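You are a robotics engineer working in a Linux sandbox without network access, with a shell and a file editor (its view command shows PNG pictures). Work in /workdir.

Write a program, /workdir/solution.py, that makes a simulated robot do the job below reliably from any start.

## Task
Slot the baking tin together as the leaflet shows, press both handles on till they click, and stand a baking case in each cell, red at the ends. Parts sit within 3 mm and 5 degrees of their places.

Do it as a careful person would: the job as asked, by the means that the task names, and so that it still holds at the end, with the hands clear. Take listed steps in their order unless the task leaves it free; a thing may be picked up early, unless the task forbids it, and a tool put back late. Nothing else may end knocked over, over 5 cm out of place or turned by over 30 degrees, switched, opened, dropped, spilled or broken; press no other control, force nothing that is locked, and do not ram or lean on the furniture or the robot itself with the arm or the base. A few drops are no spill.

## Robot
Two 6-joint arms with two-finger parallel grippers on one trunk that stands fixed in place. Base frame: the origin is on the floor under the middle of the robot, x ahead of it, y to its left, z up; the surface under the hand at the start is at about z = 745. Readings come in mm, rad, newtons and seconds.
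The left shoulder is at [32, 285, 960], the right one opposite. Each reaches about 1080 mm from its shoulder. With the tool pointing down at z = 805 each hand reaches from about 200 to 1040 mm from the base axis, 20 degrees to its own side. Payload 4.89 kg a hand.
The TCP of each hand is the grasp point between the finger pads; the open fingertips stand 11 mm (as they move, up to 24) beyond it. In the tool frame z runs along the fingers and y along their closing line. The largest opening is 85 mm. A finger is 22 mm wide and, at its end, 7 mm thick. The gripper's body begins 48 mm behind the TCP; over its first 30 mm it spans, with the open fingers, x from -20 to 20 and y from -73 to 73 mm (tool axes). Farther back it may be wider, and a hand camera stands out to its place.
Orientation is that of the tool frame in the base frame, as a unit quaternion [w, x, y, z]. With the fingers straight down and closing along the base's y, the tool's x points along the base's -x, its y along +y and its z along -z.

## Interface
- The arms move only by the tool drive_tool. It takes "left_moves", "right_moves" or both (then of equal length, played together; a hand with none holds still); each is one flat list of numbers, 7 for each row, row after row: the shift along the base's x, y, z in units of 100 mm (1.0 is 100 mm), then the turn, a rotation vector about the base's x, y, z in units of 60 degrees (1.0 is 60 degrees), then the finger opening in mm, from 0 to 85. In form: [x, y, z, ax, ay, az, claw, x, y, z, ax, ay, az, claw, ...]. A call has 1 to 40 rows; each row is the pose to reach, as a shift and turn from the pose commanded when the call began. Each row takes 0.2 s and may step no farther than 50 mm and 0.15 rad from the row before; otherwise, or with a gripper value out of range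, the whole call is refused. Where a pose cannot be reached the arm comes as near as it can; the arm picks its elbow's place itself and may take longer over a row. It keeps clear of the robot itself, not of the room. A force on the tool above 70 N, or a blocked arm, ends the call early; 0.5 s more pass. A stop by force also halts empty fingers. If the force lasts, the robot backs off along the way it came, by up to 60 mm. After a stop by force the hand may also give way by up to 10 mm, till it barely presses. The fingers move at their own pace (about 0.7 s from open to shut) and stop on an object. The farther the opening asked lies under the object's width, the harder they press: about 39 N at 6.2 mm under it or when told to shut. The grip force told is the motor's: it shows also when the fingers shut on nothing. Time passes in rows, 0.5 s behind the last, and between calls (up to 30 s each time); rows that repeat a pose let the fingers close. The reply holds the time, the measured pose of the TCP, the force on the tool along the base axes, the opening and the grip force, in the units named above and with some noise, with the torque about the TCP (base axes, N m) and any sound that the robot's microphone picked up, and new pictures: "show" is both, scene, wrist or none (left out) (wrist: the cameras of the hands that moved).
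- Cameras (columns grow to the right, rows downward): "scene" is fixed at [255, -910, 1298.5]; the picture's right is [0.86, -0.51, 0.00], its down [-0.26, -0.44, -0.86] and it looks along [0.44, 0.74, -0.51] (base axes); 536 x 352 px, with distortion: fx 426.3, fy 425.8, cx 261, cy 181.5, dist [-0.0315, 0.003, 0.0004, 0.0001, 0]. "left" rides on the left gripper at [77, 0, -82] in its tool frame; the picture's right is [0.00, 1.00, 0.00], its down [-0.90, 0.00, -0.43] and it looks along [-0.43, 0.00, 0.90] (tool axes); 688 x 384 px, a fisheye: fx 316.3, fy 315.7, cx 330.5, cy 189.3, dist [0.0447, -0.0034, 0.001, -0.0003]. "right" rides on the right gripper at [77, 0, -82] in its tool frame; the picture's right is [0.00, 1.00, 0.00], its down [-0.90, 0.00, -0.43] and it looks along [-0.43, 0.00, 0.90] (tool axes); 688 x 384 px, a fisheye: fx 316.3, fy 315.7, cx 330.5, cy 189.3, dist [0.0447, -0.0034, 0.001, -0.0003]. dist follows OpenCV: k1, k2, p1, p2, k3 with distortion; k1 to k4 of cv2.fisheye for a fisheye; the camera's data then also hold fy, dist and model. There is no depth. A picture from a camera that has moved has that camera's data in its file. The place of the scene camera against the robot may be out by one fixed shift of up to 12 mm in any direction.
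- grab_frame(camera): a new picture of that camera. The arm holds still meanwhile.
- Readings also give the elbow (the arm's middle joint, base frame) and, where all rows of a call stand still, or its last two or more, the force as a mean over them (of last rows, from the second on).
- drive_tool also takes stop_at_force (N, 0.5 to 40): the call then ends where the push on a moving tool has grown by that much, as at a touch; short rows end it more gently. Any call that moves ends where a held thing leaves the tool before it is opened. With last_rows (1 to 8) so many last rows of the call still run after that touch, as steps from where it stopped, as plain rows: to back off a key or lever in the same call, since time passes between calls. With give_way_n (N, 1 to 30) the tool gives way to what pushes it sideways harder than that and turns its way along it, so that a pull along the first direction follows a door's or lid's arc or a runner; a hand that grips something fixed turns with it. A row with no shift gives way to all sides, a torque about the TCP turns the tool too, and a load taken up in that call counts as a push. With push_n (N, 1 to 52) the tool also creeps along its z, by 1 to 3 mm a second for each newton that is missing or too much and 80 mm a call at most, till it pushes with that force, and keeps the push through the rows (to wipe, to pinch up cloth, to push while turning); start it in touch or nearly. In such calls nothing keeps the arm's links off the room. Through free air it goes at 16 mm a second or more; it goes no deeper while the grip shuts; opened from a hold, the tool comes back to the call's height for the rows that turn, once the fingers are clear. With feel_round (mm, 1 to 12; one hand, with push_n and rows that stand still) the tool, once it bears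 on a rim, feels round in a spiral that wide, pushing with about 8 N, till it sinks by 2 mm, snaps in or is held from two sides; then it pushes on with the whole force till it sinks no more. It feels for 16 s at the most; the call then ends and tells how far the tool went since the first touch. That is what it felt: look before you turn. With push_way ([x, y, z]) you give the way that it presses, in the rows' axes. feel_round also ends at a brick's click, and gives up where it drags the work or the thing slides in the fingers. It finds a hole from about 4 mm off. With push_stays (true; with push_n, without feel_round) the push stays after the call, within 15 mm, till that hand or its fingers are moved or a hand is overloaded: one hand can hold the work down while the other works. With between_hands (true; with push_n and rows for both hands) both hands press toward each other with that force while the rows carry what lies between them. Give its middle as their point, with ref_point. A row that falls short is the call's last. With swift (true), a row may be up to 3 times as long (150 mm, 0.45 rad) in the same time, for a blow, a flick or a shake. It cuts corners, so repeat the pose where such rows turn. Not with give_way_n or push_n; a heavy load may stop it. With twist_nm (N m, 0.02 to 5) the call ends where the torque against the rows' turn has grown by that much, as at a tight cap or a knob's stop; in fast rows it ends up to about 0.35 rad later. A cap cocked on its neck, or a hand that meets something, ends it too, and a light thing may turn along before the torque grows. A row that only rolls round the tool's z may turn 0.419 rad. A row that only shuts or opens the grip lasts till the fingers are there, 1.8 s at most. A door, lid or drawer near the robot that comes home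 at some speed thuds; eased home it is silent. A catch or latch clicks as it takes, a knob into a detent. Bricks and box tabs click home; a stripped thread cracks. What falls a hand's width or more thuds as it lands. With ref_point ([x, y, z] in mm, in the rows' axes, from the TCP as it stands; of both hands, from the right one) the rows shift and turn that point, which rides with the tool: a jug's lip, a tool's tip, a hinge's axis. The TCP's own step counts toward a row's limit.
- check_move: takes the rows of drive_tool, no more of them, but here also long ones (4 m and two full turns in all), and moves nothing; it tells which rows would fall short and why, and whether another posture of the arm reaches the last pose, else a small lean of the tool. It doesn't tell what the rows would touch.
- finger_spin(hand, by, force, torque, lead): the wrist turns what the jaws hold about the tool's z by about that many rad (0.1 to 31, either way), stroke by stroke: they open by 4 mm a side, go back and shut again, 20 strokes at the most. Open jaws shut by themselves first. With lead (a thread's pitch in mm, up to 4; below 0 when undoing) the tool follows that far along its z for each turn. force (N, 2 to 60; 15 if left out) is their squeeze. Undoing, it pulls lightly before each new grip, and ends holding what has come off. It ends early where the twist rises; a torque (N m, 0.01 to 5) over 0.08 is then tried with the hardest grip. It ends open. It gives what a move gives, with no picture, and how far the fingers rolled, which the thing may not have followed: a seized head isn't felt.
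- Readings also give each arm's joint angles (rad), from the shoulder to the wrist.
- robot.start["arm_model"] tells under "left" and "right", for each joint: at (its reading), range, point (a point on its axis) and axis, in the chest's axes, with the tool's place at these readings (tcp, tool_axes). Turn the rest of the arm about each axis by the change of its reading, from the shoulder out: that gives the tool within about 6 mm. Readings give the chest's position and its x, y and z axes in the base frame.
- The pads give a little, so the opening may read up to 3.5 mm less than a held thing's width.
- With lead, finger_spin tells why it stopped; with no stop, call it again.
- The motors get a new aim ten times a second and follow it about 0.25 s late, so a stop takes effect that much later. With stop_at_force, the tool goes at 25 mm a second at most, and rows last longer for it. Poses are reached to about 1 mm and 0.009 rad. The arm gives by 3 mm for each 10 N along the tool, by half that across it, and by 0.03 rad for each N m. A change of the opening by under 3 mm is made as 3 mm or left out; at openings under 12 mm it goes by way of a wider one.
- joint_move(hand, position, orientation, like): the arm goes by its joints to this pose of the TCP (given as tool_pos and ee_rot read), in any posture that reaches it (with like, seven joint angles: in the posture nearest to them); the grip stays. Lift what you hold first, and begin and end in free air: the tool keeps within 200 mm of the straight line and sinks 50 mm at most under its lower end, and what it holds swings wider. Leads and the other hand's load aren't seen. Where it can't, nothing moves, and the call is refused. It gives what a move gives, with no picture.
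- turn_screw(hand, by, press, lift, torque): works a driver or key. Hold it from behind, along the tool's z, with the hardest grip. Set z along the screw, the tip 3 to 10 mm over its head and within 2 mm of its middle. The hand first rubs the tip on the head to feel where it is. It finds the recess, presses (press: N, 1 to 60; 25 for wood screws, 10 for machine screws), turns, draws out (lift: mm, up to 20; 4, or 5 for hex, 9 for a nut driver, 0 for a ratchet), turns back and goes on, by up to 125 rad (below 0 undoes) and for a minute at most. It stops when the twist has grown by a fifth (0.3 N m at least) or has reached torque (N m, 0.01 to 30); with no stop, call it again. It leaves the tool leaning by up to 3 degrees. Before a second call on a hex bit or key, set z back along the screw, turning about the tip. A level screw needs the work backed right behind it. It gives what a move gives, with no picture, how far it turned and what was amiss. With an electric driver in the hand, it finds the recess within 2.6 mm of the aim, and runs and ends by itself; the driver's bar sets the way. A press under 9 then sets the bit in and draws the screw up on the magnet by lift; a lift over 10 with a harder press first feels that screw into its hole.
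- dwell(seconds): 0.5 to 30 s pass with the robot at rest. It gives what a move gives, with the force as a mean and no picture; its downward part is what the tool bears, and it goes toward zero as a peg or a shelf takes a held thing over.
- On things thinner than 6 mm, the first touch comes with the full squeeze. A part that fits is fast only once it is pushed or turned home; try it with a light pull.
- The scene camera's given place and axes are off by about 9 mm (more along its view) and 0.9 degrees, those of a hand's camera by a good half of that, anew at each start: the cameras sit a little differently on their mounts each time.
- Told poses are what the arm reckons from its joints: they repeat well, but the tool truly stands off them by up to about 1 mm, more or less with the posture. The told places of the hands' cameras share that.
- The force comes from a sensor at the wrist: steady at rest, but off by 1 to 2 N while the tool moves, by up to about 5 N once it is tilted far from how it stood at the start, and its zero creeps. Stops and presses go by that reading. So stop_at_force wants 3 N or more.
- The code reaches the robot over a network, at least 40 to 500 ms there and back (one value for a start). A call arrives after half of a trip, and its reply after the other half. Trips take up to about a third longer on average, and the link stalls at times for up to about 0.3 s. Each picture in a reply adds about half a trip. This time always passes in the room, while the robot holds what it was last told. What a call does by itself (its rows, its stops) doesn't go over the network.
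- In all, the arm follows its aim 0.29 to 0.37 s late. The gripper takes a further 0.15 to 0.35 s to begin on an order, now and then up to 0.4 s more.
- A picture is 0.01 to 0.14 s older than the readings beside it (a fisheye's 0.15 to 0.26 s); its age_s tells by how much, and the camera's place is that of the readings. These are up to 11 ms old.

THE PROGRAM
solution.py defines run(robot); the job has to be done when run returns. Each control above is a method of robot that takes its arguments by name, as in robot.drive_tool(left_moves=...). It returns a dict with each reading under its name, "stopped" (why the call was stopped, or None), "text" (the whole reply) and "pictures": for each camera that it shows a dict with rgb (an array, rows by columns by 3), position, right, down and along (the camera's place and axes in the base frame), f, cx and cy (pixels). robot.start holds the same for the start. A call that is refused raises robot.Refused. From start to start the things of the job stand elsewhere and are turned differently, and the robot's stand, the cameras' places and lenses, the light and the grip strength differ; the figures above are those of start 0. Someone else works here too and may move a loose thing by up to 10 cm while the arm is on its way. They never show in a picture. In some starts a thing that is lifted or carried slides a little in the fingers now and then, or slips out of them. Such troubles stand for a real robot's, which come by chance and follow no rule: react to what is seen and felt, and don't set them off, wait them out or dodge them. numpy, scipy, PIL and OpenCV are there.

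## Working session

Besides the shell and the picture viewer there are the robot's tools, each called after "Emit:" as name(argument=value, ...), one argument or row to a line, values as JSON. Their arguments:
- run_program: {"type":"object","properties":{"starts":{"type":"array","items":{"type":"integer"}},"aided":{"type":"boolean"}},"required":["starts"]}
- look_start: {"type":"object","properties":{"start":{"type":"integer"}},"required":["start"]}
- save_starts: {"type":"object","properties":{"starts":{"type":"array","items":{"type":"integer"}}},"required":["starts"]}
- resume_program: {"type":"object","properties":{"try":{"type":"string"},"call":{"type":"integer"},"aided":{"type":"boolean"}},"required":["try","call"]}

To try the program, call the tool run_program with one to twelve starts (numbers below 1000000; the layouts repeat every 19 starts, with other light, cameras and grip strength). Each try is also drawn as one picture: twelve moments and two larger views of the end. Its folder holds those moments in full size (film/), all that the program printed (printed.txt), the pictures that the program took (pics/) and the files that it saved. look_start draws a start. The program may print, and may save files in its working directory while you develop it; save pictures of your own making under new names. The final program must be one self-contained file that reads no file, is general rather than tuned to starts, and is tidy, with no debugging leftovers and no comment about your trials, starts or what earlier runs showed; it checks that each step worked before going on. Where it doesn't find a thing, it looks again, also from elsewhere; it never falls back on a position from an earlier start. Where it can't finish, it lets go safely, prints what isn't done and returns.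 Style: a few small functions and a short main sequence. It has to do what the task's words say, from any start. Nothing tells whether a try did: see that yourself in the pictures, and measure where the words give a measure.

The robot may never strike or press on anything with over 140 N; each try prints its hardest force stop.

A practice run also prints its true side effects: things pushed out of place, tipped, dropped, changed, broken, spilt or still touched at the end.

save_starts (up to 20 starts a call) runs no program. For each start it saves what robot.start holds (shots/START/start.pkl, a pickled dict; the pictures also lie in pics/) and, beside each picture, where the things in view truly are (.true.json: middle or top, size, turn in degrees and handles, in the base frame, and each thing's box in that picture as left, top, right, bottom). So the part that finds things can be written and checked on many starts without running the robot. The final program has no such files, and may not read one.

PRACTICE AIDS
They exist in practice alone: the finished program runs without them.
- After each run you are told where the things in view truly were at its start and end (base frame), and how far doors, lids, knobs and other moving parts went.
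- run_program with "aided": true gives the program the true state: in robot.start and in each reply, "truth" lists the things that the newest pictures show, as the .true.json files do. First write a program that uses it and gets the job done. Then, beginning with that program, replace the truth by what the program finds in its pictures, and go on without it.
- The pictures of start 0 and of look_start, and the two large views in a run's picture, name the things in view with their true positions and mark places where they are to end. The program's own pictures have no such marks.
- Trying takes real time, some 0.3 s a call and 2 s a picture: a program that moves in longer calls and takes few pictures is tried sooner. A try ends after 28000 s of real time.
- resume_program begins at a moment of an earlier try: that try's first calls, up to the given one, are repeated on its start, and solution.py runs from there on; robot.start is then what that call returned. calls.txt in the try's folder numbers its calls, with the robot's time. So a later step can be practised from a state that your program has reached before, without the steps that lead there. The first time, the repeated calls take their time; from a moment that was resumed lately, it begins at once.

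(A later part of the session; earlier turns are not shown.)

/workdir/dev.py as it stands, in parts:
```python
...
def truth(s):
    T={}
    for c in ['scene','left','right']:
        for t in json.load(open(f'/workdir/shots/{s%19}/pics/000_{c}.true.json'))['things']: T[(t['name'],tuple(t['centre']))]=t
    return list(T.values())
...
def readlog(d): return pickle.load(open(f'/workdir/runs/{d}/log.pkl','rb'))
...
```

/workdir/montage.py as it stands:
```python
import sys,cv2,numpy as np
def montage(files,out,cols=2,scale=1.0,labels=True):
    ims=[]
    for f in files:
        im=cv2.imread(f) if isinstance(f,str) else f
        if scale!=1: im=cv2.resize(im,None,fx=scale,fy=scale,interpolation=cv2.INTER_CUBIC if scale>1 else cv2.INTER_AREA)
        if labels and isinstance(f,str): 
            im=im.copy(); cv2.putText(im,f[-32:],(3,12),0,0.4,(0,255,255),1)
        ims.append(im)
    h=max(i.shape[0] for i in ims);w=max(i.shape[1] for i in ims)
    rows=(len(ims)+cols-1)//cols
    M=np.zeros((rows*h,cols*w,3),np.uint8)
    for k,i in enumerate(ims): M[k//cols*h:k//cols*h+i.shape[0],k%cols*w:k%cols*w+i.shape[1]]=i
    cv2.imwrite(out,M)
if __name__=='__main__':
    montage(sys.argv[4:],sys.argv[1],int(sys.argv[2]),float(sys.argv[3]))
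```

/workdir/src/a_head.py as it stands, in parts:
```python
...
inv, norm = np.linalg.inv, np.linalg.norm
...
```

```bash
cd /workdir; cat src/f_task.py; cat devtail.py; cat build.sh
```

```text
# ---------------------------------------------------------------- taking parts

UNUSABLE = 1000
FLIP = shift(z=PLATE_HEIGHT) @ turn("x", 180)    # stands a plate on its head


@dataclass
class Grasp:
    tool: np.ndarray    # in the part's frame
    width: float
    opening: float
    way: str    # "top": as it is put in; "side": to be handed over; "rim": to be laid flat
    cost: float = 0.0
    overshoot: float = 0.0    # how much farther the fingers go if they do not meet what the part lies on


def grasp_at(tips, width, margin, *more):
    """The two ways round in which the fingers close with their tips at that pose."""
    return [Grasp(tips @ roll @ shift(z=-fingertip(width)), width, width + margin, *more)
            for roll in (np.eye(4), turn("z", 180))]


def top_offsets(model):
    """Where along a plate the fingers have room when it is put in."""
    return {SHORT_DIVIDER: (-31, 31), SHORT_WALL: (0, -31, 31)}.get(model, (0, -22, 22, -44, 44))


def top_grasps(model):
    """The ways to hold a part from its top, as it is put in."""
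    if model in CASES:
        ways = [(shift(z=CASE_HEIGHT - depth), CASE_WIDTH, margin, cost)
                for depth, margin, cost in ((10.5, 10, 0), (5, 6, 22))]
    elif model is HANDLE:
        ways = [(shift(z=BAR[2] + 0.8), GRIP[1], 10, 0)]
    else:
        ways = [(shift(x, 0, PLATE_HEIGHT - 20), 3.0, 18, abs(x) / 10) for x in top_offsets(model)]
    return [grasp for tips, width, margin, cost in ways for twin in twins(model)
            for grasp in grasp_at(twin @ tips @ DOWN, width, margin, "top", cost)]


def edge_grasps(model, pose, aside):
    """The ways to pinch a lying plate by its edges, with the fingers upright or leaning with the plate."""
    end, slope, grasps = model.boxes[0, 1, 0] - 11, np.arcsin(abs(pose[2, 2])), []
    lying = max(twins(model), key=lambda twin: (pose @ twin)[2, 1])
    for x, righted in grid(np.linspace(-end, end, 17), (1, 0.25)) if (pose @ lying)[2, 1] > 0.7 else ():
        if max(abs(x - offset) for offset in top_offsets(model)) > 49:
            tips, askew = pose @ lying @ shift(x, -0.8, PLATE_HEIGHT / 2) @ aside, righted * slope
            tips = nudged(tips, np.r_[0, 0, -np.sin(askew) * PLATE_HEIGHT / 2, -righted * swing_of(tips)])
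            width = PLATE_HEIGHT * np.cos(askew) + 3 * np.sin(askew)
            grasps += grasp_at(inv(pose) @ tips, width, 7, "side", 20 + 60 * askew + abs(x) / 5 - righted, 6)
    return grasps


def rim_grasps(model, pose):
    """The ways to pull a leaning plate out by whichever of its long edges is uppermost."""
    end, upper = model.boxes[0, 1, 0] - 9, np.eye(4) if pose[2, 2] > 0 else FLIP
    return [grasp for x, depth in grid(np.linspace(-end, end, 9), (10, 18))
            for grasp in grasp_at(upper @ shift(x, 0, PLATE_HEIGHT - depth) @ DOWN, 3.0, 11, "rim", 60 - depth + abs(x) / 10)]


def side_grasps(model, pose):
    """The ways to take a part that has fallen over."""
    aside = turn("x", -90) @ DOWN
    if model in PLATES:
        return edge_grasps(model, pose, aside) + rim_grasps(model, pose)
    if model is HANDLE:
        ways = [(shift(x, -4.5, 4) @ aside, BAR[2], 20) for x in (-56, 56)]
    else:
        ways = [(shift(z=z) @ turn("x", -angle) @ shift(y=-11) @ aside @ ACROSS, CASE_FOOT + (z + 11) / 7, 20 + z / 3 + angle / 5)
                for z, angle in ((12, 0), (26, 0), (40, 0), (12, 50))]
    return [grasp for tips, width, cost in ways for twin in twins(model) for grasp in grasp_at(twin @ tips, width, 10, "side", cost)]


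def hand_boxes(gap):
    """Blocks that cover the fingers, the gripper's body and the camera."""
    return np.concatenate([gripper_boxes(gap), [[(-40, -40, -240), (40, 40, -78)], [(0, -25, -120), (105, 25, -65)]]])


def room(pose, grasp, points):
    """How far the hand keeps from the nearest of the points, open or shut; its very tips may touch them."""
    boxes = np.concatenate([np.minimum(hand_boxes(gap), (np.inf, np.inf, fingertip(gap) - 2.5))
                            for gap in (grasp.opening, grasp.width)])
    local = carry(inv(pose @ grasp.tool), points)
    local = local[((local > boxes.min((0, 1)) - 30) & (local < boxes.max((0, 1)) + 30)).all(1)]
    return (abs(local[:, None] - boxes.mean(1)) - np.ptp(boxes, axis=1) / 2).max(2).min(initial=30)


def awkwardness(pose, grasp, points, failed=()):
    """Low for a new grasp from above with the camera towards the robot and room round the fingers."""
    tool = pose @ grasp.tool
    tilt, yaw, space = np.degrees(norm(swing_of(tool))), abs(yaw_of(tool)), room(pose, grasp, points)
    repeats = sum(norm(tool[:3, 3] - other[:3, 3]) < 12 and abs(tool[:3, 1] @ other[:3, 1]) > 0.998 for other in failed)
    return (grasp.cost + tilt + UNUSABLE * (tilt > 62) + yaw / 20 + 3 * max(yaw - 97, 0) + 30 * repeats
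            + 6 * max(6 - space, 0) + 20 * np.clip(1 - space, 0, 3))


def best_grasp(bench, model, pose, place, points):
    """The easiest way to take a part that is bound for that place, as (cost, hand, grasp)."""
    choices = []
    for grasp in top_grasps(model) + ([] if bench.racked(model, pose) else side_grasps(model, pose)):
        cost = awkwardness(pose, grasp, points, bench.failed)
        for hand in bench.hands:
            placer = bench.other(hand) if grasp.way == "side" else hand
            reach = 2 * hand.strain((pose @ grasp.tool)[:3, 3] - (0, 0, 40))
            reach += min(placer.strain((bench.pose @ place)[:3, 3]), 150)
            choices.append((cost + reach + 10 * (hand is not bench.busy), hand, grasp))
    return min(choices, key=lambda choice: choice[0])


def close_on(hand, model, pose, grasp):
    """Come down the last of the way by touch and shut the fingers on a part at that pose."""
    left = hand.feel(pose @ grasp.tool @ shift(z=grasp.overshoot), 5, 3) - grasp.overshoot
    if left > 3.5:
        raise Trouble(f"something is in the way of the fingers at the {model.name}", pose)
    hand.grip(grasp.width - 4.5 if model in CASES else 0)
    note("  grip", left, hand.gap, hand.readings[hand.side + "_gripper_force"], hand.readings[hand.side + "_contact_force"])
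    if not hand.holding or abs(hand.gap - grasp.width) > 4.5:
        hand.grip(grasp.opening)
        raise Trouble(f"the fingers missed the {model.name}", pose)
    hand.load, hand.held = model, inv(grasp.tool)
    hand.held[[0, 2], 3] = (inv(hand.pose) @ pose)[[0, 2], 3]


def pick(bench, hand, model, pose, grasp):
    """Come over a part, check that it is still there, grip it and lift it."""
    hand.claw, pose = OPEN, bench.settled(model, pose)
    above = pose @ grasp.tool @ (shift(-45, 0, -40) if model in CASES else shift(0, 25, -40))
    above[2, 3] = max(above[2, 3], bench.height(hand) - 12)
    hand.travel(above, bench.height(hand))
    again, share = refine([hand.picture()], model, pose, FLAT, [(bench.pose, bench.tin.boxes)])
    note("  pick", ps(pose), "again", ps(again), share, grasp.way, grasp.tool[:3, 3], round(yaw_of(above)))
    if share < 0.3:
        bench.loose = bench.loose if bench.trail else []
        raise Trouble(f"the {model.name} is no longer there")
    tool = again @ grasp.tool
    bench.failed.append(tool)
    hand.grip(grasp.opening)
    hand.arrive(tool @ shift(z=min(tool[2, 3] - above[2, 3], -40)), above[2, 3])
    close_on(hand, model, again, grasp)
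    bench.trail, bench.failed = [again], []
    hand.refuge = None if grasp.way == "top" else hand.pose
    hand.withdraw(max(bench.height(hand), hand.aim[2, 3] + 30))


def best_slide(bench, model, pose, place):
    """The level move of a fallen part that runs into least, keeps off the table's edge and leaves it easiest to take."""
    points, (low, high) = bench.obstacles(pose), model.boxes[0]
    solid = np.concatenate([points - (0, 0, depth) for depth in (2, 4.5, 7)])

    def cost(move):
        local = np.concatenate([carry(inv(shift(*way) @ pose), solid) for way in np.linspace(move / 8, move, 8)])
        hits, end = ((local > low) & (local < high)).all(1).sum(), shift(*move) @ pose
        outside = max(abs(middle(model, end)[0] - bench.rack[0, 3]) - 130, 0)
        return hits + 5 * outside + norm(move) / 10 + best_grasp(bench, model, end, place, points)[0]

    moves = [turn("z", heading(pose) + angle)[:3, 0] * far for far, angle in grid((30, 90), range(0, 360, 45))]
    return shift(*min(moves, key=cost))


def drag(bench, hand, model, pose, place):
    """Press on a fallen part with shut fingers and slide it away from what crowds it."""
    move = best_slide(bench, model, pose, place)
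    tool = shift(*middle(model, pose)) @ pointing(facing(heading(pose))) @ shift(z=-fingertip(0))
    hand.claw, bench.failed = 0, []
    hand.arrive(shift(z=max(bench.height(hand) - tool[2, 3], 40)) @ tool, bench.height(hand))
    if hand.feel(shift(z=-5) @ tool, 4, 3) > middle(model, pose)[2] - lowest(model, pose) + 11:
        raise Trouble(f"something is in the way of the fingers at the {model.name}", pose)
    hand.drive(hand.path(hand.aim, move @ hand.aim, 2.5), push_n=7)
    hand.aim = hand.pose
    note("  dragged", move[:2, 3], hand.pose[:3, 3], hand.readings[hand.side + "_contact_force"])
    raise Trouble(f"the {model.name} had to be slid clear", move @ pose)


def present(bench, giver):
    """Hold out a part that was taken from its side, with its top towards the other hand; gives its pose."""
    model = giver.load
    if model in PLATES:
        pose, mid = giver.pose @ giver.held, shift(z=PLATE_HEIGHT / 2)
        seeds = [pose @ mid @ turn("x", flip + roll) @ inv(mid) for flip in (0, 180) for roll in range(-30, 31, 10)]
        seen, share = fit([giver.picture()], model, seeds, FREE, (), FINE)
        note("  in hand", step_between(pose @ mid, seen @ mid) * [1, 1, 1, 57, 57, 57], share)
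        giver.held = inv(giver.pose) @ seen if share > 0.45 else giver.held
    up, back = giver.held[:3, 2], np.array([0, 0, -1])
    aims = [(0, 0, 1), carry(turn("z", 25 * giver.sign), (0, -giver.sign, 0))]
    station = shift(bench.pose[0, 3] - 40, 100 * giver.sign, bench.table + 165)
    station[:3, :3] = Rotation.align_vectors(aims, [up + back, up - back])[0].as_matrix()
    giver.travel(shift(*station[:3, 3]) @ pointing(yaw_of(station)), bench.height(giver))
    giver.arrive(station, 0)
    return giver.pose @ giver.held


def hand_over(bench, giver):
    """Pass a part that is held from its side to the other hand, which takes it from its top; gives that hand."""
    model, taker, pose = giver.load, bench.other(giver), present(bench, giver)
    points = np.concatenate([grid(*np.linspace(low - 6, high + 6, 8).T) for low, high in hand_boxes(giver.gap)])
    points = carry(giver.pose, points)
    grasp = min(top_grasps(model), key=lambda grasp: awkwardness(pose, grasp, points))
    taker.claw, views, away = OPEN, [], np.sign((pose @ grasp.tool)[:3, 1] @ giver.pose[:3, 2])
    for y in (25, 70) if model in PLATES else (-25, 45):
        taker.travel(pose @ grasp.tool @ shift(0, away * y, -85), bench.table + 220)
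        views.append(taker.picture())
    free, limit = (FREE[:3], 4) if model in PLATES else (FREE, 10)
    seen, share = fit(views, model, [pose], free, [(giver.pose, hand_boxes(giver.gap))], FINE)
    note("  handover", yaw_of(giver.pose), yaw_of(pose @ grasp.tool), grasp.tool[:3, 3], room(pose, grasp, points), step_between(pose, seen) * [1, 1, 1, 57, 57, 57], share)
    if share > 0.45 and norm(middle(model, seen) - middle(model, pose)) < limit:
        pose = seen
    taker.claw = grasp.opening
    taker.arrive(pose @ grasp.tool @ shift(z=-45), 0)
    close_on(taker, model, pose, grasp)
    bench.busy, taker.refuge = taker, None
    giver.grip(giver.gap + 14)
    return bench.use(taker)


def locate(bench, model, place):
    """The poses of some loose parts of this kind; one that got away comes first."""
    if bench.astray:
        return [bench.astray.pop()]
    for twist in (0, 25, -25) if bench.trail else ():
        if poses := bench.retrace(bench.hand_for(bench.trail[-1], place), model, twist):
            return poses
    for attempt in range(4):
        if attempt:
            bench.survey(PLATES[PLATES.index(model):] if model in PLATES else (HANDLE, *CASES), lying=True)
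        while rough := [pose for kind, pose in bench.loose if kind is model]:
            if poses := bench.inspect(bench.hand_for(rough[0], place), model, rough[0]):
                return poses
    bench.trail = [bench.pose @ place]
    if poses := bench.retrace(bench.hand_for(bench.trail[-1], place), model, 0):
        return poses
    raise Hopeless(f"no {model.name} was found")


def fetch(bench, model, place):
    """Find a loose part of this kind and take it from its top; gives the hand that holds it."""
    choices = [(*best_grasp(bench, model, pose, place, bench.obstacles(pose)), pose) for pose in locate(bench, model, place)]
    cost, hand, grasp, pose = min(choices, key=lambda choice: choice[0])
    space = room(pose, grasp, bench.obstacles(pose))
    note("  cost", cost, hand.side, space)
    stuck = cost > UNUSABLE or space < -1.5 or len(bench.failed) + (space < 0.7) > 1
    if bench.racked(model, pose):
        bench.slot = bench.settled(model, upright(pose))
    elif stuck and (model in PLATES or lean(pose) > 45):
        drag(bench, bench.use(hand), model, pose, place)
    bench.loose = [seen for seen in bench.loose if seen[1] is not pose]
    pick(bench, bench.use(hand), model, pose, grasp)
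    if grasp.way == "rim":
        spot, side = bench.spare()
        hand.refuge = tool_at(hand, spot @ turn("x", -25 * side) @ (FLIP if hand.held[2, 2] > 0 else np.eye(4)))
        raise Trouble(f"the {model.name} has to be laid flat first")
    return hand if grasp.way == "top" else hand_over(bench, hand)


# ---------------------------------------------------------------- putting parts in

def tool_at(hand, pose):
    """The tool's pose that has its load at that pose, with the fingers closing along the pose's y."""
    def cost(tool):
        return abs(yaw_of(tool)) + 500 * abs((inv(pose) @ tool)[0, 1]) + 10 * max(hand.stretch(shift(z=62) @ tool)[1], 0)
    return min((pose @ twin @ inv(hand.held) for twin in twins(hand.load)), key=cost)


def tilt_in(hand, goal):
    """Enter one end of a wall into its groove, bring it up to the post and swing the other end down."""
    end, dip = hand.load.boxes[0, 1, 0], 11
    pivot, slant = goal @ hand.held @ shift(end, 0, PLATE_HEIGHT), np.degrees(np.arcsin(dip / end))

    def tool(x, z, angle):
        return pivot @ shift(x, 0, z) @ turn("y", angle) @ shift(-end, 0, -dip) @ inv(hand.held)

    hand.arrive(tool(-2.2, dip + 16, slant), hand.aim[2, 3])
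    left = hand.feel(tool(-2.2, 0, slant), 5, 2)
    note("  dipped", left, hand.readings[hand.side + "_contact_force"])
    if left > 4:
        raise Trouble(f"the {hand.load.name} does not find its groove")
    hand.go(tool(0.8, 0, slant), tool(0.8, 0, 0), pace=1.5)
    note("  level", hand.readings[hand.side + "_contact_force"], hand.readings[hand.side + "_wrist_torque"])


def slot_in(hand, goal):
    """Lower a plate or a case until it stands."""
    model = hand.load
    if model in (LONG_WALL, SHORT_WALL):
        tilt_in(hand, goal)
    else:
        hand.arrive(shift(z=62 if model in PLATES else 72) @ goal, hand.aim[2, 3])
    short = hand.feel(shift(z=-4) @ goal, 6 if model in PLATES else 3, 2) - 4
    note("  lowered", short, step_between(goal, hand.pose)[:3], hand.readings[hand.side + "_contact_force"])
    if model in PLATES and 1.5 < short < 30:
        short = hand.feel(shift(z=-8) @ goal, 16, 1) - 8
        note("  pushed", short, step_between(goal, hand.pose)[:3], hand.readings[hand.side + "_contact_force"])
    if short > 13:
        raise Trouble(f"the {model.name} does not go into its place")


def press_on(hand, goal):
    """Set a handle on its pegs and press until it clicks, trying a little to either side if it does not."""
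    hand.sounds = ""
    for x, y in ((0, 0), (1.3, 0), (-1.3, 0), (0, 1.3), (0, -1.3)):
        aim = goal @ shift(x, y)
        hand.arrive(shift(z=22) @ aim, goal[2, 3] + 22)
        for force, pace in ((6, 2), (28, 1), (12, 1), (12, 1)):
            hand.feel(shift(z=-20) @ aim, force, pace)
            note("  pressed", step_between(goal, hand.pose)[:3], hand.readings[hand.side + "_contact_force"], hand.sounds)
            if "snap" in hand.sounds:
                return
    raise Trouble("the handle does not click")


def let_go(bench, hand):
    """Take the weight off the fingers, open them and lift the hand clear; cases stand close, so there they open barely."""
    bench.trail = [hand.pose @ hand.held]
    hand.claw, hand.load = CASE_WIDTH + 1.4 if hand.load in CASES else hand.gap + 14, None
    hand.drive([hand.pose] * 4)
    note("  let go", hand.gap, hand.readings[hand.side + "_gripper_force"])
    hand.withdraw(bench.height(hand))


def put_in(bench, hand, place):
    """Carry the load over the tin, see exactly where that stands, and put the load at its place."""
    if hand.load in CASES:
        place = shift(y=0.6 * np.sign(place[1, 3])) @ place    # room for the finger between two cases
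    tool = inv(bench.pose) @ tool_at(hand, bench.pose @ place)
    bench.watch_tin(hand, shift(z=bench.height(hand) - bench.table - tool[2, 3]) @ tool @ shift(40))
    (press_on if hand.load is HANDLE else slot_in)(hand, bench.pose @ tool)
    let_go(bench, hand)


def check_seat(bench, model, place, slack):
    """Look whether a plate or a case sits at its place, to within the slack."""
    views, tin = bench.close_views(bench.busy, model, bench.pose @ place), bench.tin
    frame, tin_share = refine(views, tin, bench.pose, FLAT, [(bench.pose @ place, model.boxes)])
    pose, share = fit(views, model, [frame @ place], FLAT if model in CASES else UPRIGHT, [(frame, tin.boxes)], FINE)
    off = step_between(np.eye(4), inv(frame @ place) @ pose)
    note("  seated", off * [1, 1, 1, 57, 57, 57], share, tin_share)
    if share < 0.38:
        raise Trouble(f"the {model.name} is not seen at its place", bench.pose @ place)
    if (norm(off[:2]) > slack or abs(off[5]) > 0.07) if model in CASES else (abs(off[1]) > 2.5 or off[2] > slack):
        bench.astray = [pose] * (model in CASES)
        raise Trouble(f"the {model.name} does not sit right", pose)


# ---------------------------------------------------------------- the job

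def free_hands(bench):
    """Get both hands clear; what is still held goes back to its slot, or onto the bare board of the rack."""
    hand = bench.use(bench.busy)
    hand.withdraw(bench.height(hand))
    if hand.load:
        target = hand.refuge
        if target is None:
            target = tool_at(hand, bench.slot if hand.load in PLATES else bench.spare()[0])
        hand.travel(shift(z=60) @ target, bench.height(hand))
        hand.feel(shift(z=-14) @ target, 5, 2)
        let_go(bench, hand)


def install(bench, step):
    """Put a step's part in, or only check it if it is in already, and try again as long as that goes wrong."""
    model, place = STEPS[step]
    is_in = bench.built.pop(step, None)
    for attempt in range(12):
        note(model.name, place[:3, 3], bench.hands[0].readings["time"])
        try:
            free_hands(bench)
            if attempt or not is_in:
                put_in(bench, fetch(bench, model, place), place)
            if model is not HANDLE:
                check_seat(bench, model, place, min(2.2 + 0.15 * attempt, 2.8))
            bench.built[step], bench.trail = STEPS[step], []
            return
        except Trouble as trouble:
            print(trouble.args[0])
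            note("TROUBLE", trouble.args[0], bench.busy.pose[:3, 3])
            bench.trail = (bench.trail + list(trouble.args[1:]))[-2:]
    raise Hopeless(f"the {model.name} could not be put in")


def run(robot):
    bench = Bench(robot)
    try:
        bench.set_up()
        for step in range(len(STEPS)):
            install(bench, step)
        for step in range(len(STEPS)):
            if STEPS[step][0] in CASES:
                install(bench, step)
    except (Trouble, Hopeless) as trouble:
        print(trouble.args[0])
    for attempt in range(3):
        with suppress(Trouble):
            free_hands(bench)
            bench.busy.park()
            break
    missing = [model.name for step, (model, _) in enumerate(STEPS) if step not in bench.built]
    print("Not done: " + ", ".join(missing) if missing else "The tin is assembled and filled.")


# ---- DEV ONLY
import pickle as _pickle, time as _time, traceback as _tb, json as _json, glob as _glob
_run = run
np.set_printoptions(precision=2, suppress=True, linewidth=160)
LOG = []
def ps(p): return '(%.1f %.1f %.1f y%.1f l%.1f)' % (*p[:3, 3], heading(p), lean(p))
_NOTES = []
def note(*a): _NOTES.append(' '.join(map(str, ['%3d' % (len(LOG) - 1), *[round(float(x), 2) if isinstance(x, (float, np.floating)) else x for x in a]])))
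class _Spy:
    def __init__(self, robot):
        self._r, self.start, self.Refused = robot, robot.start, robot.Refused
        LOG.append(('start', {}, robot.start))
    def __getattr__(self, name):
        f = getattr(self._r, name)
        def call(**kw):
            r = f(**kw); LOG.append((name, kw, r)); return r
        return call
def run(robot):
    global TRUTH
    TRUTH = robot.start.get('truth')
    t = _time.time()
    try:
        _run(_Spy(robot))
    except Exception:
        note(_tb.format_exc()); print(_tb.format_exc()[-200:])
    finally:
        open('notes.txt', 'w').write('\n'.join(_NOTES) + '\n')
        _pickle.dump(LOG, open('log.pkl', 'wb'))
        print('calls', len(LOG) - 1, 'real', round(_time.time() - t), 'cpu', round(_time.process_time()))
#!/bin/bash
# build.sh [final]
cd /workdir
python3 - "$1" <<'P'
import glob,sys
s="\n\n".join(open(f).read().rstrip("\n")+"\n" for f in sorted(glob.glob("src/*.py")))
if sys.argv[1]!="final": s+=open("devtail.py").read()
open("solution.py","w").write(s); compile(s,"solution.py","exec"); print(len(s.splitlines()),"lines")
P
```

```bash
cd /workdir; grep -n "TROUBLE" runs/018_start34/notes.txt; echo; cat runs/018_start34/printed.txt | tail -30; cat tmp/show.py
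```

```text
18: 78 TROUBLE FORCED drop [679.2 101.9 879.9]
29: 93 TROUBLE the fingers missed the long wall [674.  131.8 778.8]
50:148 TROUBLE FORCED drop [701.5 120.9 880.9]
75:202 TROUBLE FORCED drop [754.3  96.3 880.1]
85:215 TROUBLE the short wall had to be slid clear [792.2 133.8 771.6]
91:230 TROUBLE the short wall had to be slid clear [820.8 133.2 771. ]
98:247 TROUBLE the fingers missed the short wall [866.5 131.3 770.6]
103:259 TROUBLE the short wall had to be slid clear [849.3 132.8 771.2]
124:316 TROUBLE FORCED drop [561.3 203.5 880.8]
149:371 TROUBLE FORCED drop [752.4 228.2 880.6]
169:408 TROUBLE FORCED drop [747.6  58.3 880.6]
179:419 TROUBLE the short divider had to be slid clear [787.8 134.2 771.2]
189:431 TROUBLE the short divider had to be slid clear [816.4 132.7 771. ]
207:485 TROUBLE FORCED drop [686.3 155.8 880.3]
230:537 TROUBLE FORCED drop [604.6 184.2 880.4]

FORCED drop
the fingers missed the long wall
FORCED drop
FORCED drop
the short wall had to be slid clear
the short wall had to be slid clear
the fingers missed the short wall
the short wall had to be slid clear
FORCED drop
FORCED drop
FORCED drop
the short divider had to be slid clear
the short divider had to be slid clear
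FORCED drop
FORCED drop
The tin is assembled and filled.
calls 577 real 2487 cpu 452
exec(open('/workdir/dev.py').read())
L=readlog(sys.argv[1]); a,b=int(sys.argv[2]),int(sys.argv[3])
for i in range(a,min(b+1,len(L))):
    n,kw,r=L[i]
    h='left' if 'left_moves' in kw or kw.get('camera')=='left' else 'right'
    if n=='grab_frame': print(i,n,h); continue
    rows=len(kw.get(h+'_moves',[]))//7
    print(i,n,h,rows,{k:v for k,v in kw.items() if 'moves' not in k},'t%.1f'%r['time'],np.array(r[h+'_tool_pos']),'gap',r[h+'_finger_gap'],r[h+'_gripper_force'],'F',r[h+'_contact_force'],'T',r[h+'_wrist_torque'],r['stopped'] or '',[l for l in r['text'].splitlines() if 'heard' in l] or '')
```

```bash
cd /workdir; grep -n "TROUBLE\|seated" runs/018_start20/notes.txt | head -60; cat dev.py
```

```text
18: 78 TROUBLE FORCED drop [522.1  57.6 880.6]
37:118   seated [ 0.38  0.11 -0.95  0.    0.    0.03] 0.8 0.74
43:132 TROUBLE FORCED drop [568.6  42.4 880. ]
62:172   seated [-0.2  -0.01  0.13  0.    0.   -0.06] 0.8 0.7
68:186 TROUBLE FORCED drop [682.4 -45.1 880.8]
84:216   seated [ 0.17 -0.   -1.22  0.    0.   -0.01] 0.81 0.75
90:230 TROUBLE FORCED drop [432.3  43.2 880.6]
106:258   seated [1.2  0.26 0.5  0.   0.   0.13] 0.8 0.78
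112:270 TROUBLE FORCED drop [603.9 210.4 880.4]
126:295   seated [-0.18  0.59 -0.19  0.    0.    0.1 ] 0.82 0.74
132:307 TROUBLE FORCED drop [584.  182.9 881.6]
146:332   seated [-0.15  0.15  0.16  0.    0.   -0.14] 0.86 0.79
152:344 TROUBLE FORCED drop [563.6 -75.2 880.8]
166:371   seated [-0.04  0.28 -0.64  0.    0.   -0.15] 0.84 0.74
172:385 TROUBLE FORCED drop [503.7 -76.1 880.4]
186:412   seated [ 0.81 -1.36  6.58  0.    0.   -0.  ] 0.54 0.8
187:412 TROUBLE the short divider does not sit right [455.5 -19.1 892.5]
201:451 TROUBLE the tin was not found [456.3  48.2 997.6]
211:482   seated [-0.19 -0.05  0.19  0.    0.    0.08] 0.84 0.47
import pickle,glob,json,time,sys
sys.path.insert(0,"/workdir")
for _f in sorted(glob.glob('/workdir/src/[a-c]_*.py')): exec(compile(open(_f).read(),_f,'exec'))
from montage import montage
np.set_printoptions(precision=2,suppress=True,linewidth=160)
def mountof(v): return nudged(np.eye(4),v)
def toolpose(r,h):
    T=shift(*r[h+'_tool_pos']); q=r[h+'_ee_rot']; T[:3,:3]=Rotation.from_quat([*q[1:],q[0]]).as_matrix(); return T
CAM=shift(77,0,-82); CAM[:3,:3]=Rotation.from_matrix(np.c_[[0,1,0],[-.903,0,-.43],[-.43,0,.903]]).as_matrix()
def fileview(path,mount=np.eye(4),gap=85,white=(-.04,0)):
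    p=json.load(open(path[:-4]+'.json')); p['rgb']=cv2.imread(path)[:,:,::-1].copy()
    T=shift(*p['position']); T[:3,:3]=Rotation.from_matrix(np.c_[p['right'],p['down'],p['along']]).as_matrix()
    return View(p,T@inv(CAM),CAM@mount,gap,white)
def draw(view,items,scale=2,crop=None,g=.7):
    im=(255*(view.picture['rgb'][:,:,::-1]/255.)**g*(0.75+.25*view.clear[...,None])).astype(np.uint8)
    im=cv2.resize(im,None,fx=scale,fy=scale,interpolation=cv2.INTER_CUBIC); allp=[]
    for k,(m,pose) in enumerate(items):
        eye=carry(inv(pose),view.pose[:3,3]); e=m.edges
        e=e[in_sight(e,eye[None])[0]]; e=e[e[:,6].any(1)|~hidden(eye,e[:,0],m.boxes)]
        uv=(view.project(carry(pose,e[:,0]))+.5)*scale-.5; allp.append(uv)
        for u,v in uv: cv2.circle(im,(int(u*16),int(v*16)),10,[(0,255,0),(255,0,255),(255,255,0),(0,128,255)][k%4],-1,cv2.LINE_8,4)
    if crop:
        c=np.concatenate(allp); c=((c.min(0)+c.max(0))/2).astype(int); w,h=crop
        x=np.clip(c[0]-w//2,0,im.shape[1]-w);y=np.clip(c[1]-h//2,0,im.shape[0]-h); im=im[y:y+h,x:x+w]
    return im
def ps(p): return '(%.2f %.2f %.2f | yaw %.2f lean %.2f)'%(*p[:3,3],heading(p),lean(p))
M0={'right':mountof([-1.32,3.69,0.23,-0.0061,0.0021,-0.0068]),'left':mountof([1.04,3.22,5.30,-0.0098,0.0078,0.0045])}
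def truth(s):
    T={}
    for c in ['scene','left','right']:
        for t in json.load(open(f'/workdir/shots/{s%19}/pics/000_{c}.true.json'))['things']: T[(t['name'],tuple(t['centre']))]=t
    return list(T.values())
def toldpose(p):
    T=shift(*p['position']); T[:3,:3]=Rotation.from_matrix(np.c_[p['right'],p['down'],p['along']]).as_matrix(); return T
def logviews(log,tag,h,cam=None,white=(-.04,0)):
    return [View(P[h],toolpose(r,h),CAM if cam is None else cam,r[h+'_finger_gap'],white) for t,P,r in log if t==tag and h in P]
def readlog(d): return pickle.load(open(f'/workdir/runs/{d}/log.pkl','rb'))
def pics(L):
    "list of (call index, side, picture, last reading)"
    out=[]; last=L[0][2]
    for i,(n,kw,r) in enumerate(L):
        if 'left_tool_pos' in r: last=r
        if i: out+=[(i,h,p,last) for h,p in (r.get('pictures') or {}).items()]
    return out
def surveyed(s,h):
    d=pickle.load(open(f'/workdir/runs/007_start{s}/survey.pkl','rb'))[h]
    return [View(p,t,d['camera'],g,d['white']) for p,t,g in d['views']], shift(z=.9)@d['base']
SURVEYS=[0,1,2,3,5,6,8,10,11,13,14,15]
def runviews(run,idx,L=None):
    L=L or readlog(run); cal=pickle.load(open(f'/workdir/runs/{run}/cal.pkl','rb')); out=[]
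    for i,h,p,r in pics(L):
        if i in idx: out.append(View(p,toolpose(r,h),cal[h][0],r[h+'_finger_gap'],cal[h][1]))
    return out
def note(*a): pass
```

```bash
cd /workdir; python3 - <<'P'
exec(open('/workdir/dev.py').read())
L=readlog('018_start34')
for i,(n,kw,r) in enumerate(L):
    if r.get('stopped') and 'stop_at_force' not in kw: print(i,r['stopped'])
    elif 'left_contact_force' in r and max(norm(r['left_contact_force']),norm(r['right_contact_force']))>25: print(i,'F',r['left_contact_force'],r['right_contact_force'],r.get('stopped'))
P
sed -n 75,125p runs/018_start34/notes.txt; cat tmp/hook_force2.py
```

```text
419 stopped in row 7 (left hand): the force on the tool passed its limit at 70 N (the readings are from after the stop); the commanded pose is now the measured one
202 TROUBLE FORCED drop [754.3  96.3 880.1]
202 short wall [-120.    0.    4.] 539.6
210   trail (655.1 295.0 755.9 y90.5 l9.7) 0.19
210   trail (751.5 82.2 839.6 y176.7 l0.4) 0.12
210   fallen (874.6 179.9 782.3 y91.1 l151.4) [885.19 179.84 762.96] 0.51 0.98 155.53
210   fallen (763.5 113.3 747.7 y177.6 l90.2) [764.4  135.31 747.65] 0.68 0.97 40.34
210   fallen (871.8 17.8 789.9 y-85.5 l151.1) [882.09  20.53 770.64] 0.58 0.59 148.87
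210   fallen (659.7 -6.7 770.4 y2.8 l150.1) [667.19 -14.68 751.36] 0.34 0.99 140.92
210   cost 151.37 right -3.43
215   dragged [29.97 -1.27] [792.2 133.8 771.6] [-2.0, 1.9, 6.6]
215 TROUBLE the short wall had to be slid clear [792.2 133.8 771.6]
215 short wall [-120.    0.    4.] 615.8
227   trail (762.9 111.6 813.8 y-179.8 l0.4) 0.18
227   trail (789.9 112.6 747.5 y177.5 l90.2) 0.66
227   cost 157.08 left -3.67
230   dragged [29.97 -1.31] [820.8 133.2 771. ] [-2.7, 0.2, 6.7]
230 TROUBLE the short wall had to be slid clear [820.8 133.2 771. ]
230 short wall [-120.    0.    4.] 671.4
239   trail (822.0 110.7 747.1 y177.7 l90.8) 0.88
239   trail (822.0 110.7 747.0 y177.6 l90.8) 0.88
239   cost 69.47 left 1.73
241   pick (822.0 110.7 747.0 y177.6 l90.8) again (822.0 110.6 747.0 y177.8 l90.8) 0.86 side [-44.06  20.43  21.93] -2
246   grip -0.66 0.0 29.4 [1.1, 2.6, 7.0]
247 TROUBLE the fingers missed the short wall [866.5 131.3 770.6]
247 short wall [-120.    0.    4.] 714.8
256   trail (818.1 113.3 747.3 y175.4 l90.2) 0.63
256   cost 114.78 left 0.57
259   dragged [29.9  -2.39] [849.3 132.8 771.2] [-2.6, 0.7, 6.1]
259 TROUBLE the short wall had to be slid clear [849.3 132.8 771.2]
259 short wall [-120.    0.    4.] 758.4
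268   trail (841.7 110.2 747.3 y177.8 l90.8) 0.63
268   trail (848.5 110.0 747.2 y177.8 l90.2) 0.66
268   cost 39.03 left 6.7
270   pick (848.5 110.0 747.2 y177.8 l90.2) again (848.9 110.3 747.2 y178.0 l90.2) 0.69 side [-27.18  20.42  21.93] -2
275   grip -2.11 44.0 39.2 [-0.2, 0.8, 2.7]
277   in hand [-3.73  0.16 -1.36  0.2  -0.8  -0.11] 0.77
283   handover -154.61 25.32 [31.    0.   47.95] 16.1 [-0.28 -1.17  1.47  0.    0.    0.  ] 0.8
286   grip 0.56 3.0 34.9 [-0.1, -0.3, 2.7]
291   tin (711.7 33.9 744.6 y174.4 l0.0) 0.79
293   dipped 0.54 [-0.3, -0.2, 1.6]
295   level [-0.4, 1.7, 1.1] [0.09, -0.02, -0.02]
296   lowered 1.35 [ 0.65 -0.2   1.31] [0.2, 0.0, 1.1]
297   let go 16.6 0.1
302   seated [ 0.71 -0.09  0.24  0.    0.    0.12] 0.79 0.8
302 short wall [120.   0.   4.] 879.2
308   close short wall (548.8 295.4 754.9 y-89.7 l0.0) 0.71
308   cost 4.49 left 12.75
310   pick (548.8 295.4 754.6 y-89.7 l0.0) again (548.6 295.5 754.6 y-89.9 l0.0) 0.77 top [-0.    0.   47.95] -90
314   grip 0.45 3.0 34.4 [0.5, 0.2, 0.4]
316 TROUBLE FORCED drop [561.3 203.5 880.8]
316 short wall [120.   0.   4.] 910.3

# ---- DEV: practise recovery by opening the fingers somewhere along a carry (plates only, on some layouts)
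_watch = Bench.watch_tin
_DROP = {}
def _watch_tin(self, hand, stand):
    if not _DROP:
        _DROP['rng'] = np.random.default_rng(int(abs(hand.robot.start['right_tool_pos'][0] * 10 + hand.robot.start['pictures']['left']['f'] * 1000)) + SALT)
        plain = any(norm(self.rack[:2, 3] - c) < 8 for c in PLAIN)
        _DROP['steps'] = set() if plain else set(range(8))
        if not plain: del STEPS[8:]
        note('FORCED STEPS', sorted(_DROP['steps']))
    step = len(self.built)
    if step in _DROP['steps']:
        _DROP['steps'].discard(step)
        rows = hand.path(hand.aim, self.pose @ stand, 30)
        cut = int((0.04 + 1.1 * _DROP['rng'].random() ** 1.7) * len(rows))
        rows = (rows + rows[-1:] * 12)[:cut + 3]
        vals = [float(v) for i, p in enumerate(rows) for v in (*(step_between(hand.aim, p) / np.repeat((100, np.pi / 3), 3)), hand.claw if i < cut else hand.gap + 8)]
        hand.readings.update(hand.robot.drive_tool(**{hand.side + '_moves': vals[:280]}))
        hand.aim, hand.load = hand.pose, None
        raise Trouble('FORCED drop', hand.pose @ hand.held)
    _watch(self, hand, stand)
Bench.watch_tin = _watch_tin
_install = install
def install(bench, step):
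    if step < len(STEPS): _install(bench, step)
```

```bash
cd /workdir; sed -n 165,207p runs/018_start34/notes.txt; python3 tmp/show.py 018_start34 414 433; python3 - <<'P'
exec(open('/workdir/dev.py').read())
L=readlog('018_start34')
print(L[419][2]['text']); print(np.array(L[419][1]['left_moves']).reshape(-1,7)[:10])
P
```

```text
400   close short divider (704.6 295.1 754.2 y-89.7 l0.0) 0.73
400   cost 7.59 left 12.03
402   pick (704.6 295.1 754.6 y-89.7 l0.0) again (704.7 295.7 754.6 y-89.8 l0.0) 0.74 top [-31.     0.    47.95] -90
406   grip 0.19 3.0 34.6 [-0.1, 0.2, 0.8]
408 TROUBLE FORCED drop [747.6  58.3 880.6]
408 short divider [-58.   0.   4.] 1181.9
416   trail (670.8 295.5 750.8 y-93.9 l0.0) 0.28
416   trail (761.8 68.6 846.7 y18.5 l0.0) 0.04
416   fallen (775.6 156.1 746.3 y-0.8 l84.1) [775.27 134.23 748.6 ] 0.75 0.99 57.37
416   fallen (669.5 -152.8 774.0 y-42.9 l64.5) [ 687.02 -143.31  783.44] 0.57 0.17 236.16
416   fallen (763.9 126.9 725.8 y-179.7 l51.8) [763.77 144.18 739.46] 0.46 0.86 67.78
416   fallen (933.3 -58.9 779.6 y-90.2 l103.7) [911.93 -58.86 774.39] 0.65 0.0 194.81
416   cost 147.65 left -3.55
419   dragged [30.   -0.42] [787.8 134.2 771.2] [-0.1, -0.3, 2.1]
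419 TROUBLE the short divider had to be slid clear [787.8 134.2 771.2]
419 short divider [-58.   0.   4.] 1242.1
428   trail (769.5 75.4 825.1 y27.1 l0.0) 0.04
428   trail (787.1 155.9 746.3 y-1.0 l89.8) 0.74
428   fallen (787.1 155.9 746.3 y-1.0 l89.6) [786.7  133.86 746.45] 0.74 0.98 18.56
428   fallen (765.8 118.4 748.3 y-179.8 l87.1) [765.73 140.41 749.41] 0.36 0.81 40.09
428   fallen (666.9 295.5 803.5 y-89.7 l176.8) [665.66 295.44 781.52] 0.45 0.98 213.57
428   fallen (903.3 189.7 740.8 y-78.0 l36.4) [896.18 178.74 758.54] 0.46 0.07 101.41
428   cost 148.87 left -4.66
431   dragged [30.  -0.5] [816.4 132.7 771. ] [-2.9, -0.3, 8.9]
431 TROUBLE the short divider had to be slid clear [816.4 132.7 771. ]
431 short divider [-58.   0.   4.] 1306.5
440   trail (814.2 154.2 746.5 y-1.2 l91.2) 0.76
440   cost 35.95 left 5.43
442   pick (814.2 154.2 746.5 y-1.2 l91.2) again (814.1 154.2 746.5 y-1.0 l91.2) 0.8 side [60.93 20.03 21.57] -1
447   grip -0.73 44.0 39.5 [0.4, 0.3, 2.3]
449   in hand [-0.01  0.16 -0.67 -1.09  0.01 -0.08] 0.83
455   handover 25.25 24.8 [-31.     0.    47.95] 30.0 [-1.3  -0.49  0.17  0.    0.    0.  ] 0.79
458   grip 0.78 3.0 34.9 [1.0, -1.3, 1.8]
463   tin (712.0 34.5 744.6 y174.4 l0.0) 0.77
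465   lowered 0.58 [ 0.64 -0.03  0.53] [0.5, 0.1, 1.2]
466   let go 16.6 0.1
471   seated [ 0.16  0.46 -0.15  0.    0.    0.22] 0.84 0.8
471 short divider [0. 0. 4.] 1404.2
477   close short divider (666.1 294.8 754.7 y90.3 l0.0) 0.72
477   cost 7.58 left 12.58
479   pick (666.1 294.8 754.6 y90.3 l0.0) again (665.9 295.4 754.6 y90.3 l0.0) 0.8 top [-31.     0.    47.95] -90
483   grip 0.46 3.0 35.3 [0.1, -0.1, 0.5]
485 TROUBLE FORCED drop [686.3 155.8 880.3]
414 grab_frame left
415 drive_tool left 18 {} t1198.8 [761.1 113.1 950. ] gap 85.1 0.1 F [0.0, -0.2, 0.9] T [0.01, 0.02, -0.02]  
416 grab_frame left
417 drive_tool left 15 {} t1233.6 [775.4 134.2 856.3] gap 0.0 30.2 F [0.1, -0.2, 0.9] T [0.02, 0.03, -0.01]  
418 drive_tool left 30 {'stop_at_force': 4} t1240.2 [775.6 134.4 773.5] gap 0.0 30.2 F [-0.6, 0.1, 2.2] T [0.0, -0.02, -0.01] stopped in row 30 (left hand): the force on the tool changed by as much as was asked; the commanded pose now lies on the row's line, as far along as the tool got 
419 drive_tool left 12 {'push_n': 7} t1242.1 [787.8 134.2 771.2] gap 0.0 29.7 F [-0.1, -0.3, 2.1] T [0.01, 0.03, -0.02] stopped in row 7 (left hand): the force on the tool passed its limit at 70 N (the readings are from after the stop); the commanded pose is now the measured one 
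420 drive_tool left 12 {} t1245.2 [787.4 133.8 856.3] gap 0.0 30.2 F [0.0, 0.1, 0.1] T [-0.02, 0.03, -0.02]  
421 drive_tool left 9 {} t1248.5 [693.3 128.4 940.6] gap 84.7 0.1 F [0.8, 0.1, 0.6] T [-0.02, 0.14, -0.03]  
422 grab_frame left
423 drive_tool left 17 {} t1252.7 [803.3  95.6 949.6] gap 84.7 0.1 F [0.2, 0.4, 0.1] T [-0.06, 0.05, -0.02]  
424 grab_frame left
425 drive_tool left 19 {} t1257.3 [765.2 140.8 991.3] gap 84.7 0.1 F [-0.9, 0.0, 0.5] T [-0.02, -0.1, 0.0]  
426 grab_frame left
427 drive_tool left 18 {} t1261.7 [793.9 169.8 949.1] gap 84.7 0.0 F [0.0, -0.3, 0.7] T [0.02, 0.03, -0.02]  
428 grab_frame left
429 drive_tool left 15 {} t1296.5 [786.8 134.1 856.5] gap 0.0 26.3 F [-0.1, -0.1, 0.5] T [0.02, 0.01, -0.02]  
430 drive_tool left 31 {'stop_at_force': 4} t1303.5 [787.1 134.  771. ] gap 0.0 30.1 F [-0.4, 0.0, 1.7] T [-0.02, 0.01, -0.01] stopped in row 31 (left hand): the force on the tool changed by as much as was asked; the commanded pose now lies on the row's line, as far along as the tool got 
431 drive_tool left 12 {'push_n': 7} t1306.5 [816.4 132.7 771. ] gap 0.0 29.5 F [-2.9, -0.3, 8.9] T [0.0, 0.07, -0.01]  
432 drive_tool left 12 {} t1309.6 [816.6 133.4 853.2] gap 0.0 26.5 F [0.1, -0.1, -0.2] T [0.01, 0.04, -0.03]  
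433 drive_tool left 10 {} t1313.1 [705.1 129.2 937. ] gap 85.1 0.0 F [1.2, 0.1, 0.7] T [-0.02, 0.21, -0.04]  
time: 1242.1
left_tool_pos: [787.8, 134.2, 771.2]
left_ee_rot: [-0.003, 0.009, 1.0, 0.001]
left_contact_force: [-0.1, -0.3, 2.1]
left_wrist_torque: [0.01, 0.03, -0.02]
left_finger_gap: 0.0
left_gripper_force: 29.7
left_joint angles: [0.202, 0.918, 0.0, 1.203, 2.115, 1.571, 0.185]
left_elbow: [389.0, 344.8, 1218.3]
right_tool_pos: [430.0, -559.8, 1040.3]
right_ee_rot: [-0.003, -0.002, 1.0, -0.001]
right_contact_force: [0.0, 0.1, 0.8]
right_wrist_torque: [0.0, -0.03, 0.0]
right_finger_gap: 85.1
right_gripper_force: 0.1
right_joint angles: [-0.703, -0.258, 0.0, 2.058, 1.796, 1.576, -0.709]
right_elbow: [-18.1, -343.9, 1371.0]
left joints allow a turn about the tool's z of: [3.142, -2.793]
chest position: [-0.1, 0.1, 959.9]
chest axes: [[1.0, 0.0, 0.0001], [0.0, 1.0, 0.0], [-0.0001, 0.0, 1.0]]
stops so far: 1, the hardest at 70 N
stopped in row 7 (left hand): the force on the tool passed its limit at 70 N (the readings are from after the stop); the commanded pose is now the measured one
[[ 0.02 -0.    0.   -0.   -0.    0.    0.  ]
 [ 0.05 -0.    0.   -0.   -0.    0.    0.  ]
 [ 0.07 -0.    0.   -0.   -0.    0.    0.  ]
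 [ 0.1  -0.    0.   -0.   -0.    0.    0.  ]
 [ 0.12 -0.    0.   -0.   -0.    0.    0.  ]
 [ 0.15 -0.    0.   -0.   -0.    0.    0.  ]
 [ 0.17 -0.    0.   -0.   -0.    0.    0.  ]
 [ 0.2  -0.    0.   -0.   -0.    0.    0.  ]
 [ 0.22 -0.    0.   -0.   -0.    0.    0.  ]
 [ 0.25 -0.    0.   -0.   -0.    0.    0.  ]]
```

```bash
cd /workdir; cat tmp/a7.py; cat tmp/m4.py; cat tmp/inhand.py | head -30; python3 - <<'P'
exec(open('/workdir/dev.py').read())
for s in (0,4,8):
    for t in truth(s): print(s,t['name'],t['centre'],t.get('size'),t.get('turn_deg',t.get('turn')))
P
```

```text
exec(open('/workdir/dev.py').read())
for f in 'd_hands','e_bench': exec(open(f'/workdir/src/{f}.py').read())
for s in SURVEYS:
    views=[v for h in ('left','right') for v in surveyed(s,h)[0]]
    T=[x for x in truth(s) if 'wall' in x['name'] or 'divider' in x['name']]
    c=np.mean([x['centre'][:2] for x in T],0)
    t=time.time(); f=footprints(edge_plan(views,755),(314,270),2,755)
    print(s,len(T),c,[(round(float(sc),2),p[:2,3]-c,round(heading(p))) for sc,p in f],'%.1f'%(time.time()-t),flush=True)
import glob,re,numpy as np
rows=[]
for f in sorted(glob.glob('runs/01[0278]*/notes.txt')):
    name=None
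    for l in open(f):
        m=re.match(r'\s*\d+ (long|short|cream|red|handle)( wall| divider| baking case)? \[',l)
        if m: name=m.group(1)+(m.group(2) or '')
        if 'lowered' in l or 'pushed' in l: low=l.split()[2]
        if 'seated' in l:
            v=[float(x) for x in re.findall(r'-?\d+\.?\d*(?:e-?\d+)?',l[l.index('['):])]
            rows.append((f.split('/')[1],int(l.split()[0]),name,v,low))
P=[r for r in rows if 'case' not in r[2]]; C=[r for r in rows if 'case' in r[2]]
A=np.array([r[3] for r in P]); print(len(P),'plates z pct',np.percentile(A[:,2],[0,1,5,50,95,99,100]),'share',np.percentile(A[:,6],[0,1,5,50]),'tin',np.percentile(A[:,7],[0,1,5,50]))
for r in P:
    if abs(r[3][2])>1.5 or r[3][6]<0.6 or abs(r[3][1])>1.5: print(r)
A=np.array([r[3] for r in C]); print(len(C),'cases',np.percentile(np.hypot(A[:,0],A[:,1]),[50,90,95,99,100]),'share',np.percentile(A[:,6],[0,1,5,50]))
for r in C:
    if np.hypot(*r[3][:2])>1.9 or r[3][6]<0.45: print(r)
exec(open('/workdir/dev.py').read())
exec(open('/workdir/src/d_hands.py').read()); exec(open('/workdir/src/e_bench.py').read())
import re
def note(*a): pass
class Replay:
    class Refused(Exception): pass
    def __init__(s,L): s.L=L; s.i=0; s.start=L[0][2]
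    def nxt(s,**kw): s.i+=1; return s.L[s.i][2]
    drive_tool=grab_frame=nxt
import os
for run in sys.argv[1:]:
    if not os.path.exists(f'runs/{run}/cal.pkl'):
        L=readlog(run); b=Bench(Replay(L)); b.set_up()
        pickle.dump({h.side:(h.camera,h.white) for h in b.hands}|{'pose':b.pose},open(f'runs/{run}/cal.pkl','wb')); print(run,ps(b.pose))
0 tin base [687.0, -166.0, 773.0] [272.0, 156.0, 56.0] None
0 long tin wall [743.0, 145.0, 777.0] [226.0, 3.0, 44.0] None
0 long tin wall [821.0, 145.0, 777.0] [226.0, 3.0, 44.0] None
0 short tin wall [548.0, 145.0, 777.0] [110.0, 3.0, 44.0] None
0 short tin wall [626.0, 145.0, 777.0] [110.0, 3.0, 44.0] None
0 long divider [782.0, 145.0, 777.0] [260.0, 3.0, 44.0] None
0 short divider [587.0, 145.0, 777.0] [144.0, 3.0, 44.0] None
0 short divider [665.0, 145.0, 777.0] [144.0, 3.0, 44.0] None
0 short divider [704.0, 145.0, 777.0] [144.0, 3.0, 44.0] None
0 red baking case [554.0, -354.0, 783.0] [47.0, 47.0, 56.0] None
0 red baking case [653.0, -460.0, 783.0] [47.0, 47.0, 56.0] None
0 cream baking case [566.0, -470.0, 783.0] [47.0, 47.0, 56.0] None
0 cream baking case [641.0, -383.0, 783.0] [47.0, 47.0, 56.0] None
0 cream baking case [647.0, -553.0, 783.0] [47.0, 47.0, 56.0] None
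0 cream baking case [713.0, -374.0, 783.0] [47.0, 47.0, 56.0] None
0 red baking case [569.0, -555.0, 783.0] [47.0, 47.0, 56.0] None
4 tin base [667.0, -9.0, 773.0] [272.0, 156.0, 56.0] None
4 long tin wall [694.0, 295.0, 777.0] [226.0, 3.0, 44.0] None
4 long tin wall [772.0, 295.0, 777.0] [226.0, 3.0, 44.0] None
4 short tin wall [499.0, 295.0, 777.0] [110.0, 3.0, 44.0] None
4 short tin wall [577.0, 295.0, 777.0] [110.0, 3.0, 44.0] None
4 long divider [733.0, 295.0, 777.0] [260.0, 3.0, 44.0] None
4 short divider [538.0, 295.0, 777.0] [144.0, 3.0, 44.0] None
4 short divider [616.0, 295.0, 777.0] [144.0, 3.0, 44.0] None
4 short divider [655.0, 295.0, 777.0] [144.0, 3.0, 44.0] None
4 red baking case [507.0, -165.0, 780.0] [47.0, 47.0, 56.0] None
4 red baking case [600.0, -300.0, 783.0] [47.0, 47.0, 56.0] None
4 cream baking case [495.0, -311.0, 783.0] [47.0, 47.0, 56.0] None
4 cream baking case [593.0, -220.0, 783.0] [47.0, 47.0, 56.0] None
4 cream baking case [593.0, -390.0, 783.0] [47.0, 47.0, 56.0] None
4 cream baking case [677.0, -235.0, 783.0] [47.0, 47.0, 56.0] None
4 red baking case [515.0, -390.0, 783.0] [47.0, 47.0, 56.0] None
8 tin base [616.0, 1.0, 773.0] [272.0, 156.0, 56.0] None
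8 long tin wall [644.0, 300.0, 777.0] [226.0, 3.0, 44.0] None
8 long tin wall [722.0, 302.0, 777.0] [226.0, 3.0, 44.0] None
8 short tin wall [449.0, 296.0, 777.0] [110.0, 3.0, 44.0] None
8 short tin wall [527.0, 297.0, 777.0] [110.0, 3.0, 44.0] None
8 long divider [683.0, 301.0, 777.0] [260.0, 3.0, 44.0] None
8 short divider [488.0, 296.0, 777.0] [144.0, 3.0, 44.0] None
8 short divider [566.0, 298.0, 777.0] [144.0, 3.0, 44.0] None
8 short divider [605.0, 299.0, 777.0] [144.0, 3.0, 44.0] None
8 red baking case [483.0, -129.0, 767.0] [47.0, 47.0, 56.0] None
8 red baking case [546.0, -287.0, 783.0] [47.0, 47.0, 56.0] None
8 cream baking case [429.0, -304.0, 783.0] [47.0, 47.0, 56.0] None
8 cream baking case [544.0, -215.0, 783.0] [47.0, 47.0, 56.0] None
8 cream baking case [544.0, -385.0, 783.0] [47.0, 47.0, 56.0] None
8 cream baking case [639.0, -202.0, 783.0] [47.0, 47.0, 56.0] None
8 red baking case [466.0, -385.0, 783.0] [47.0, 47.0, 56.0] None
```

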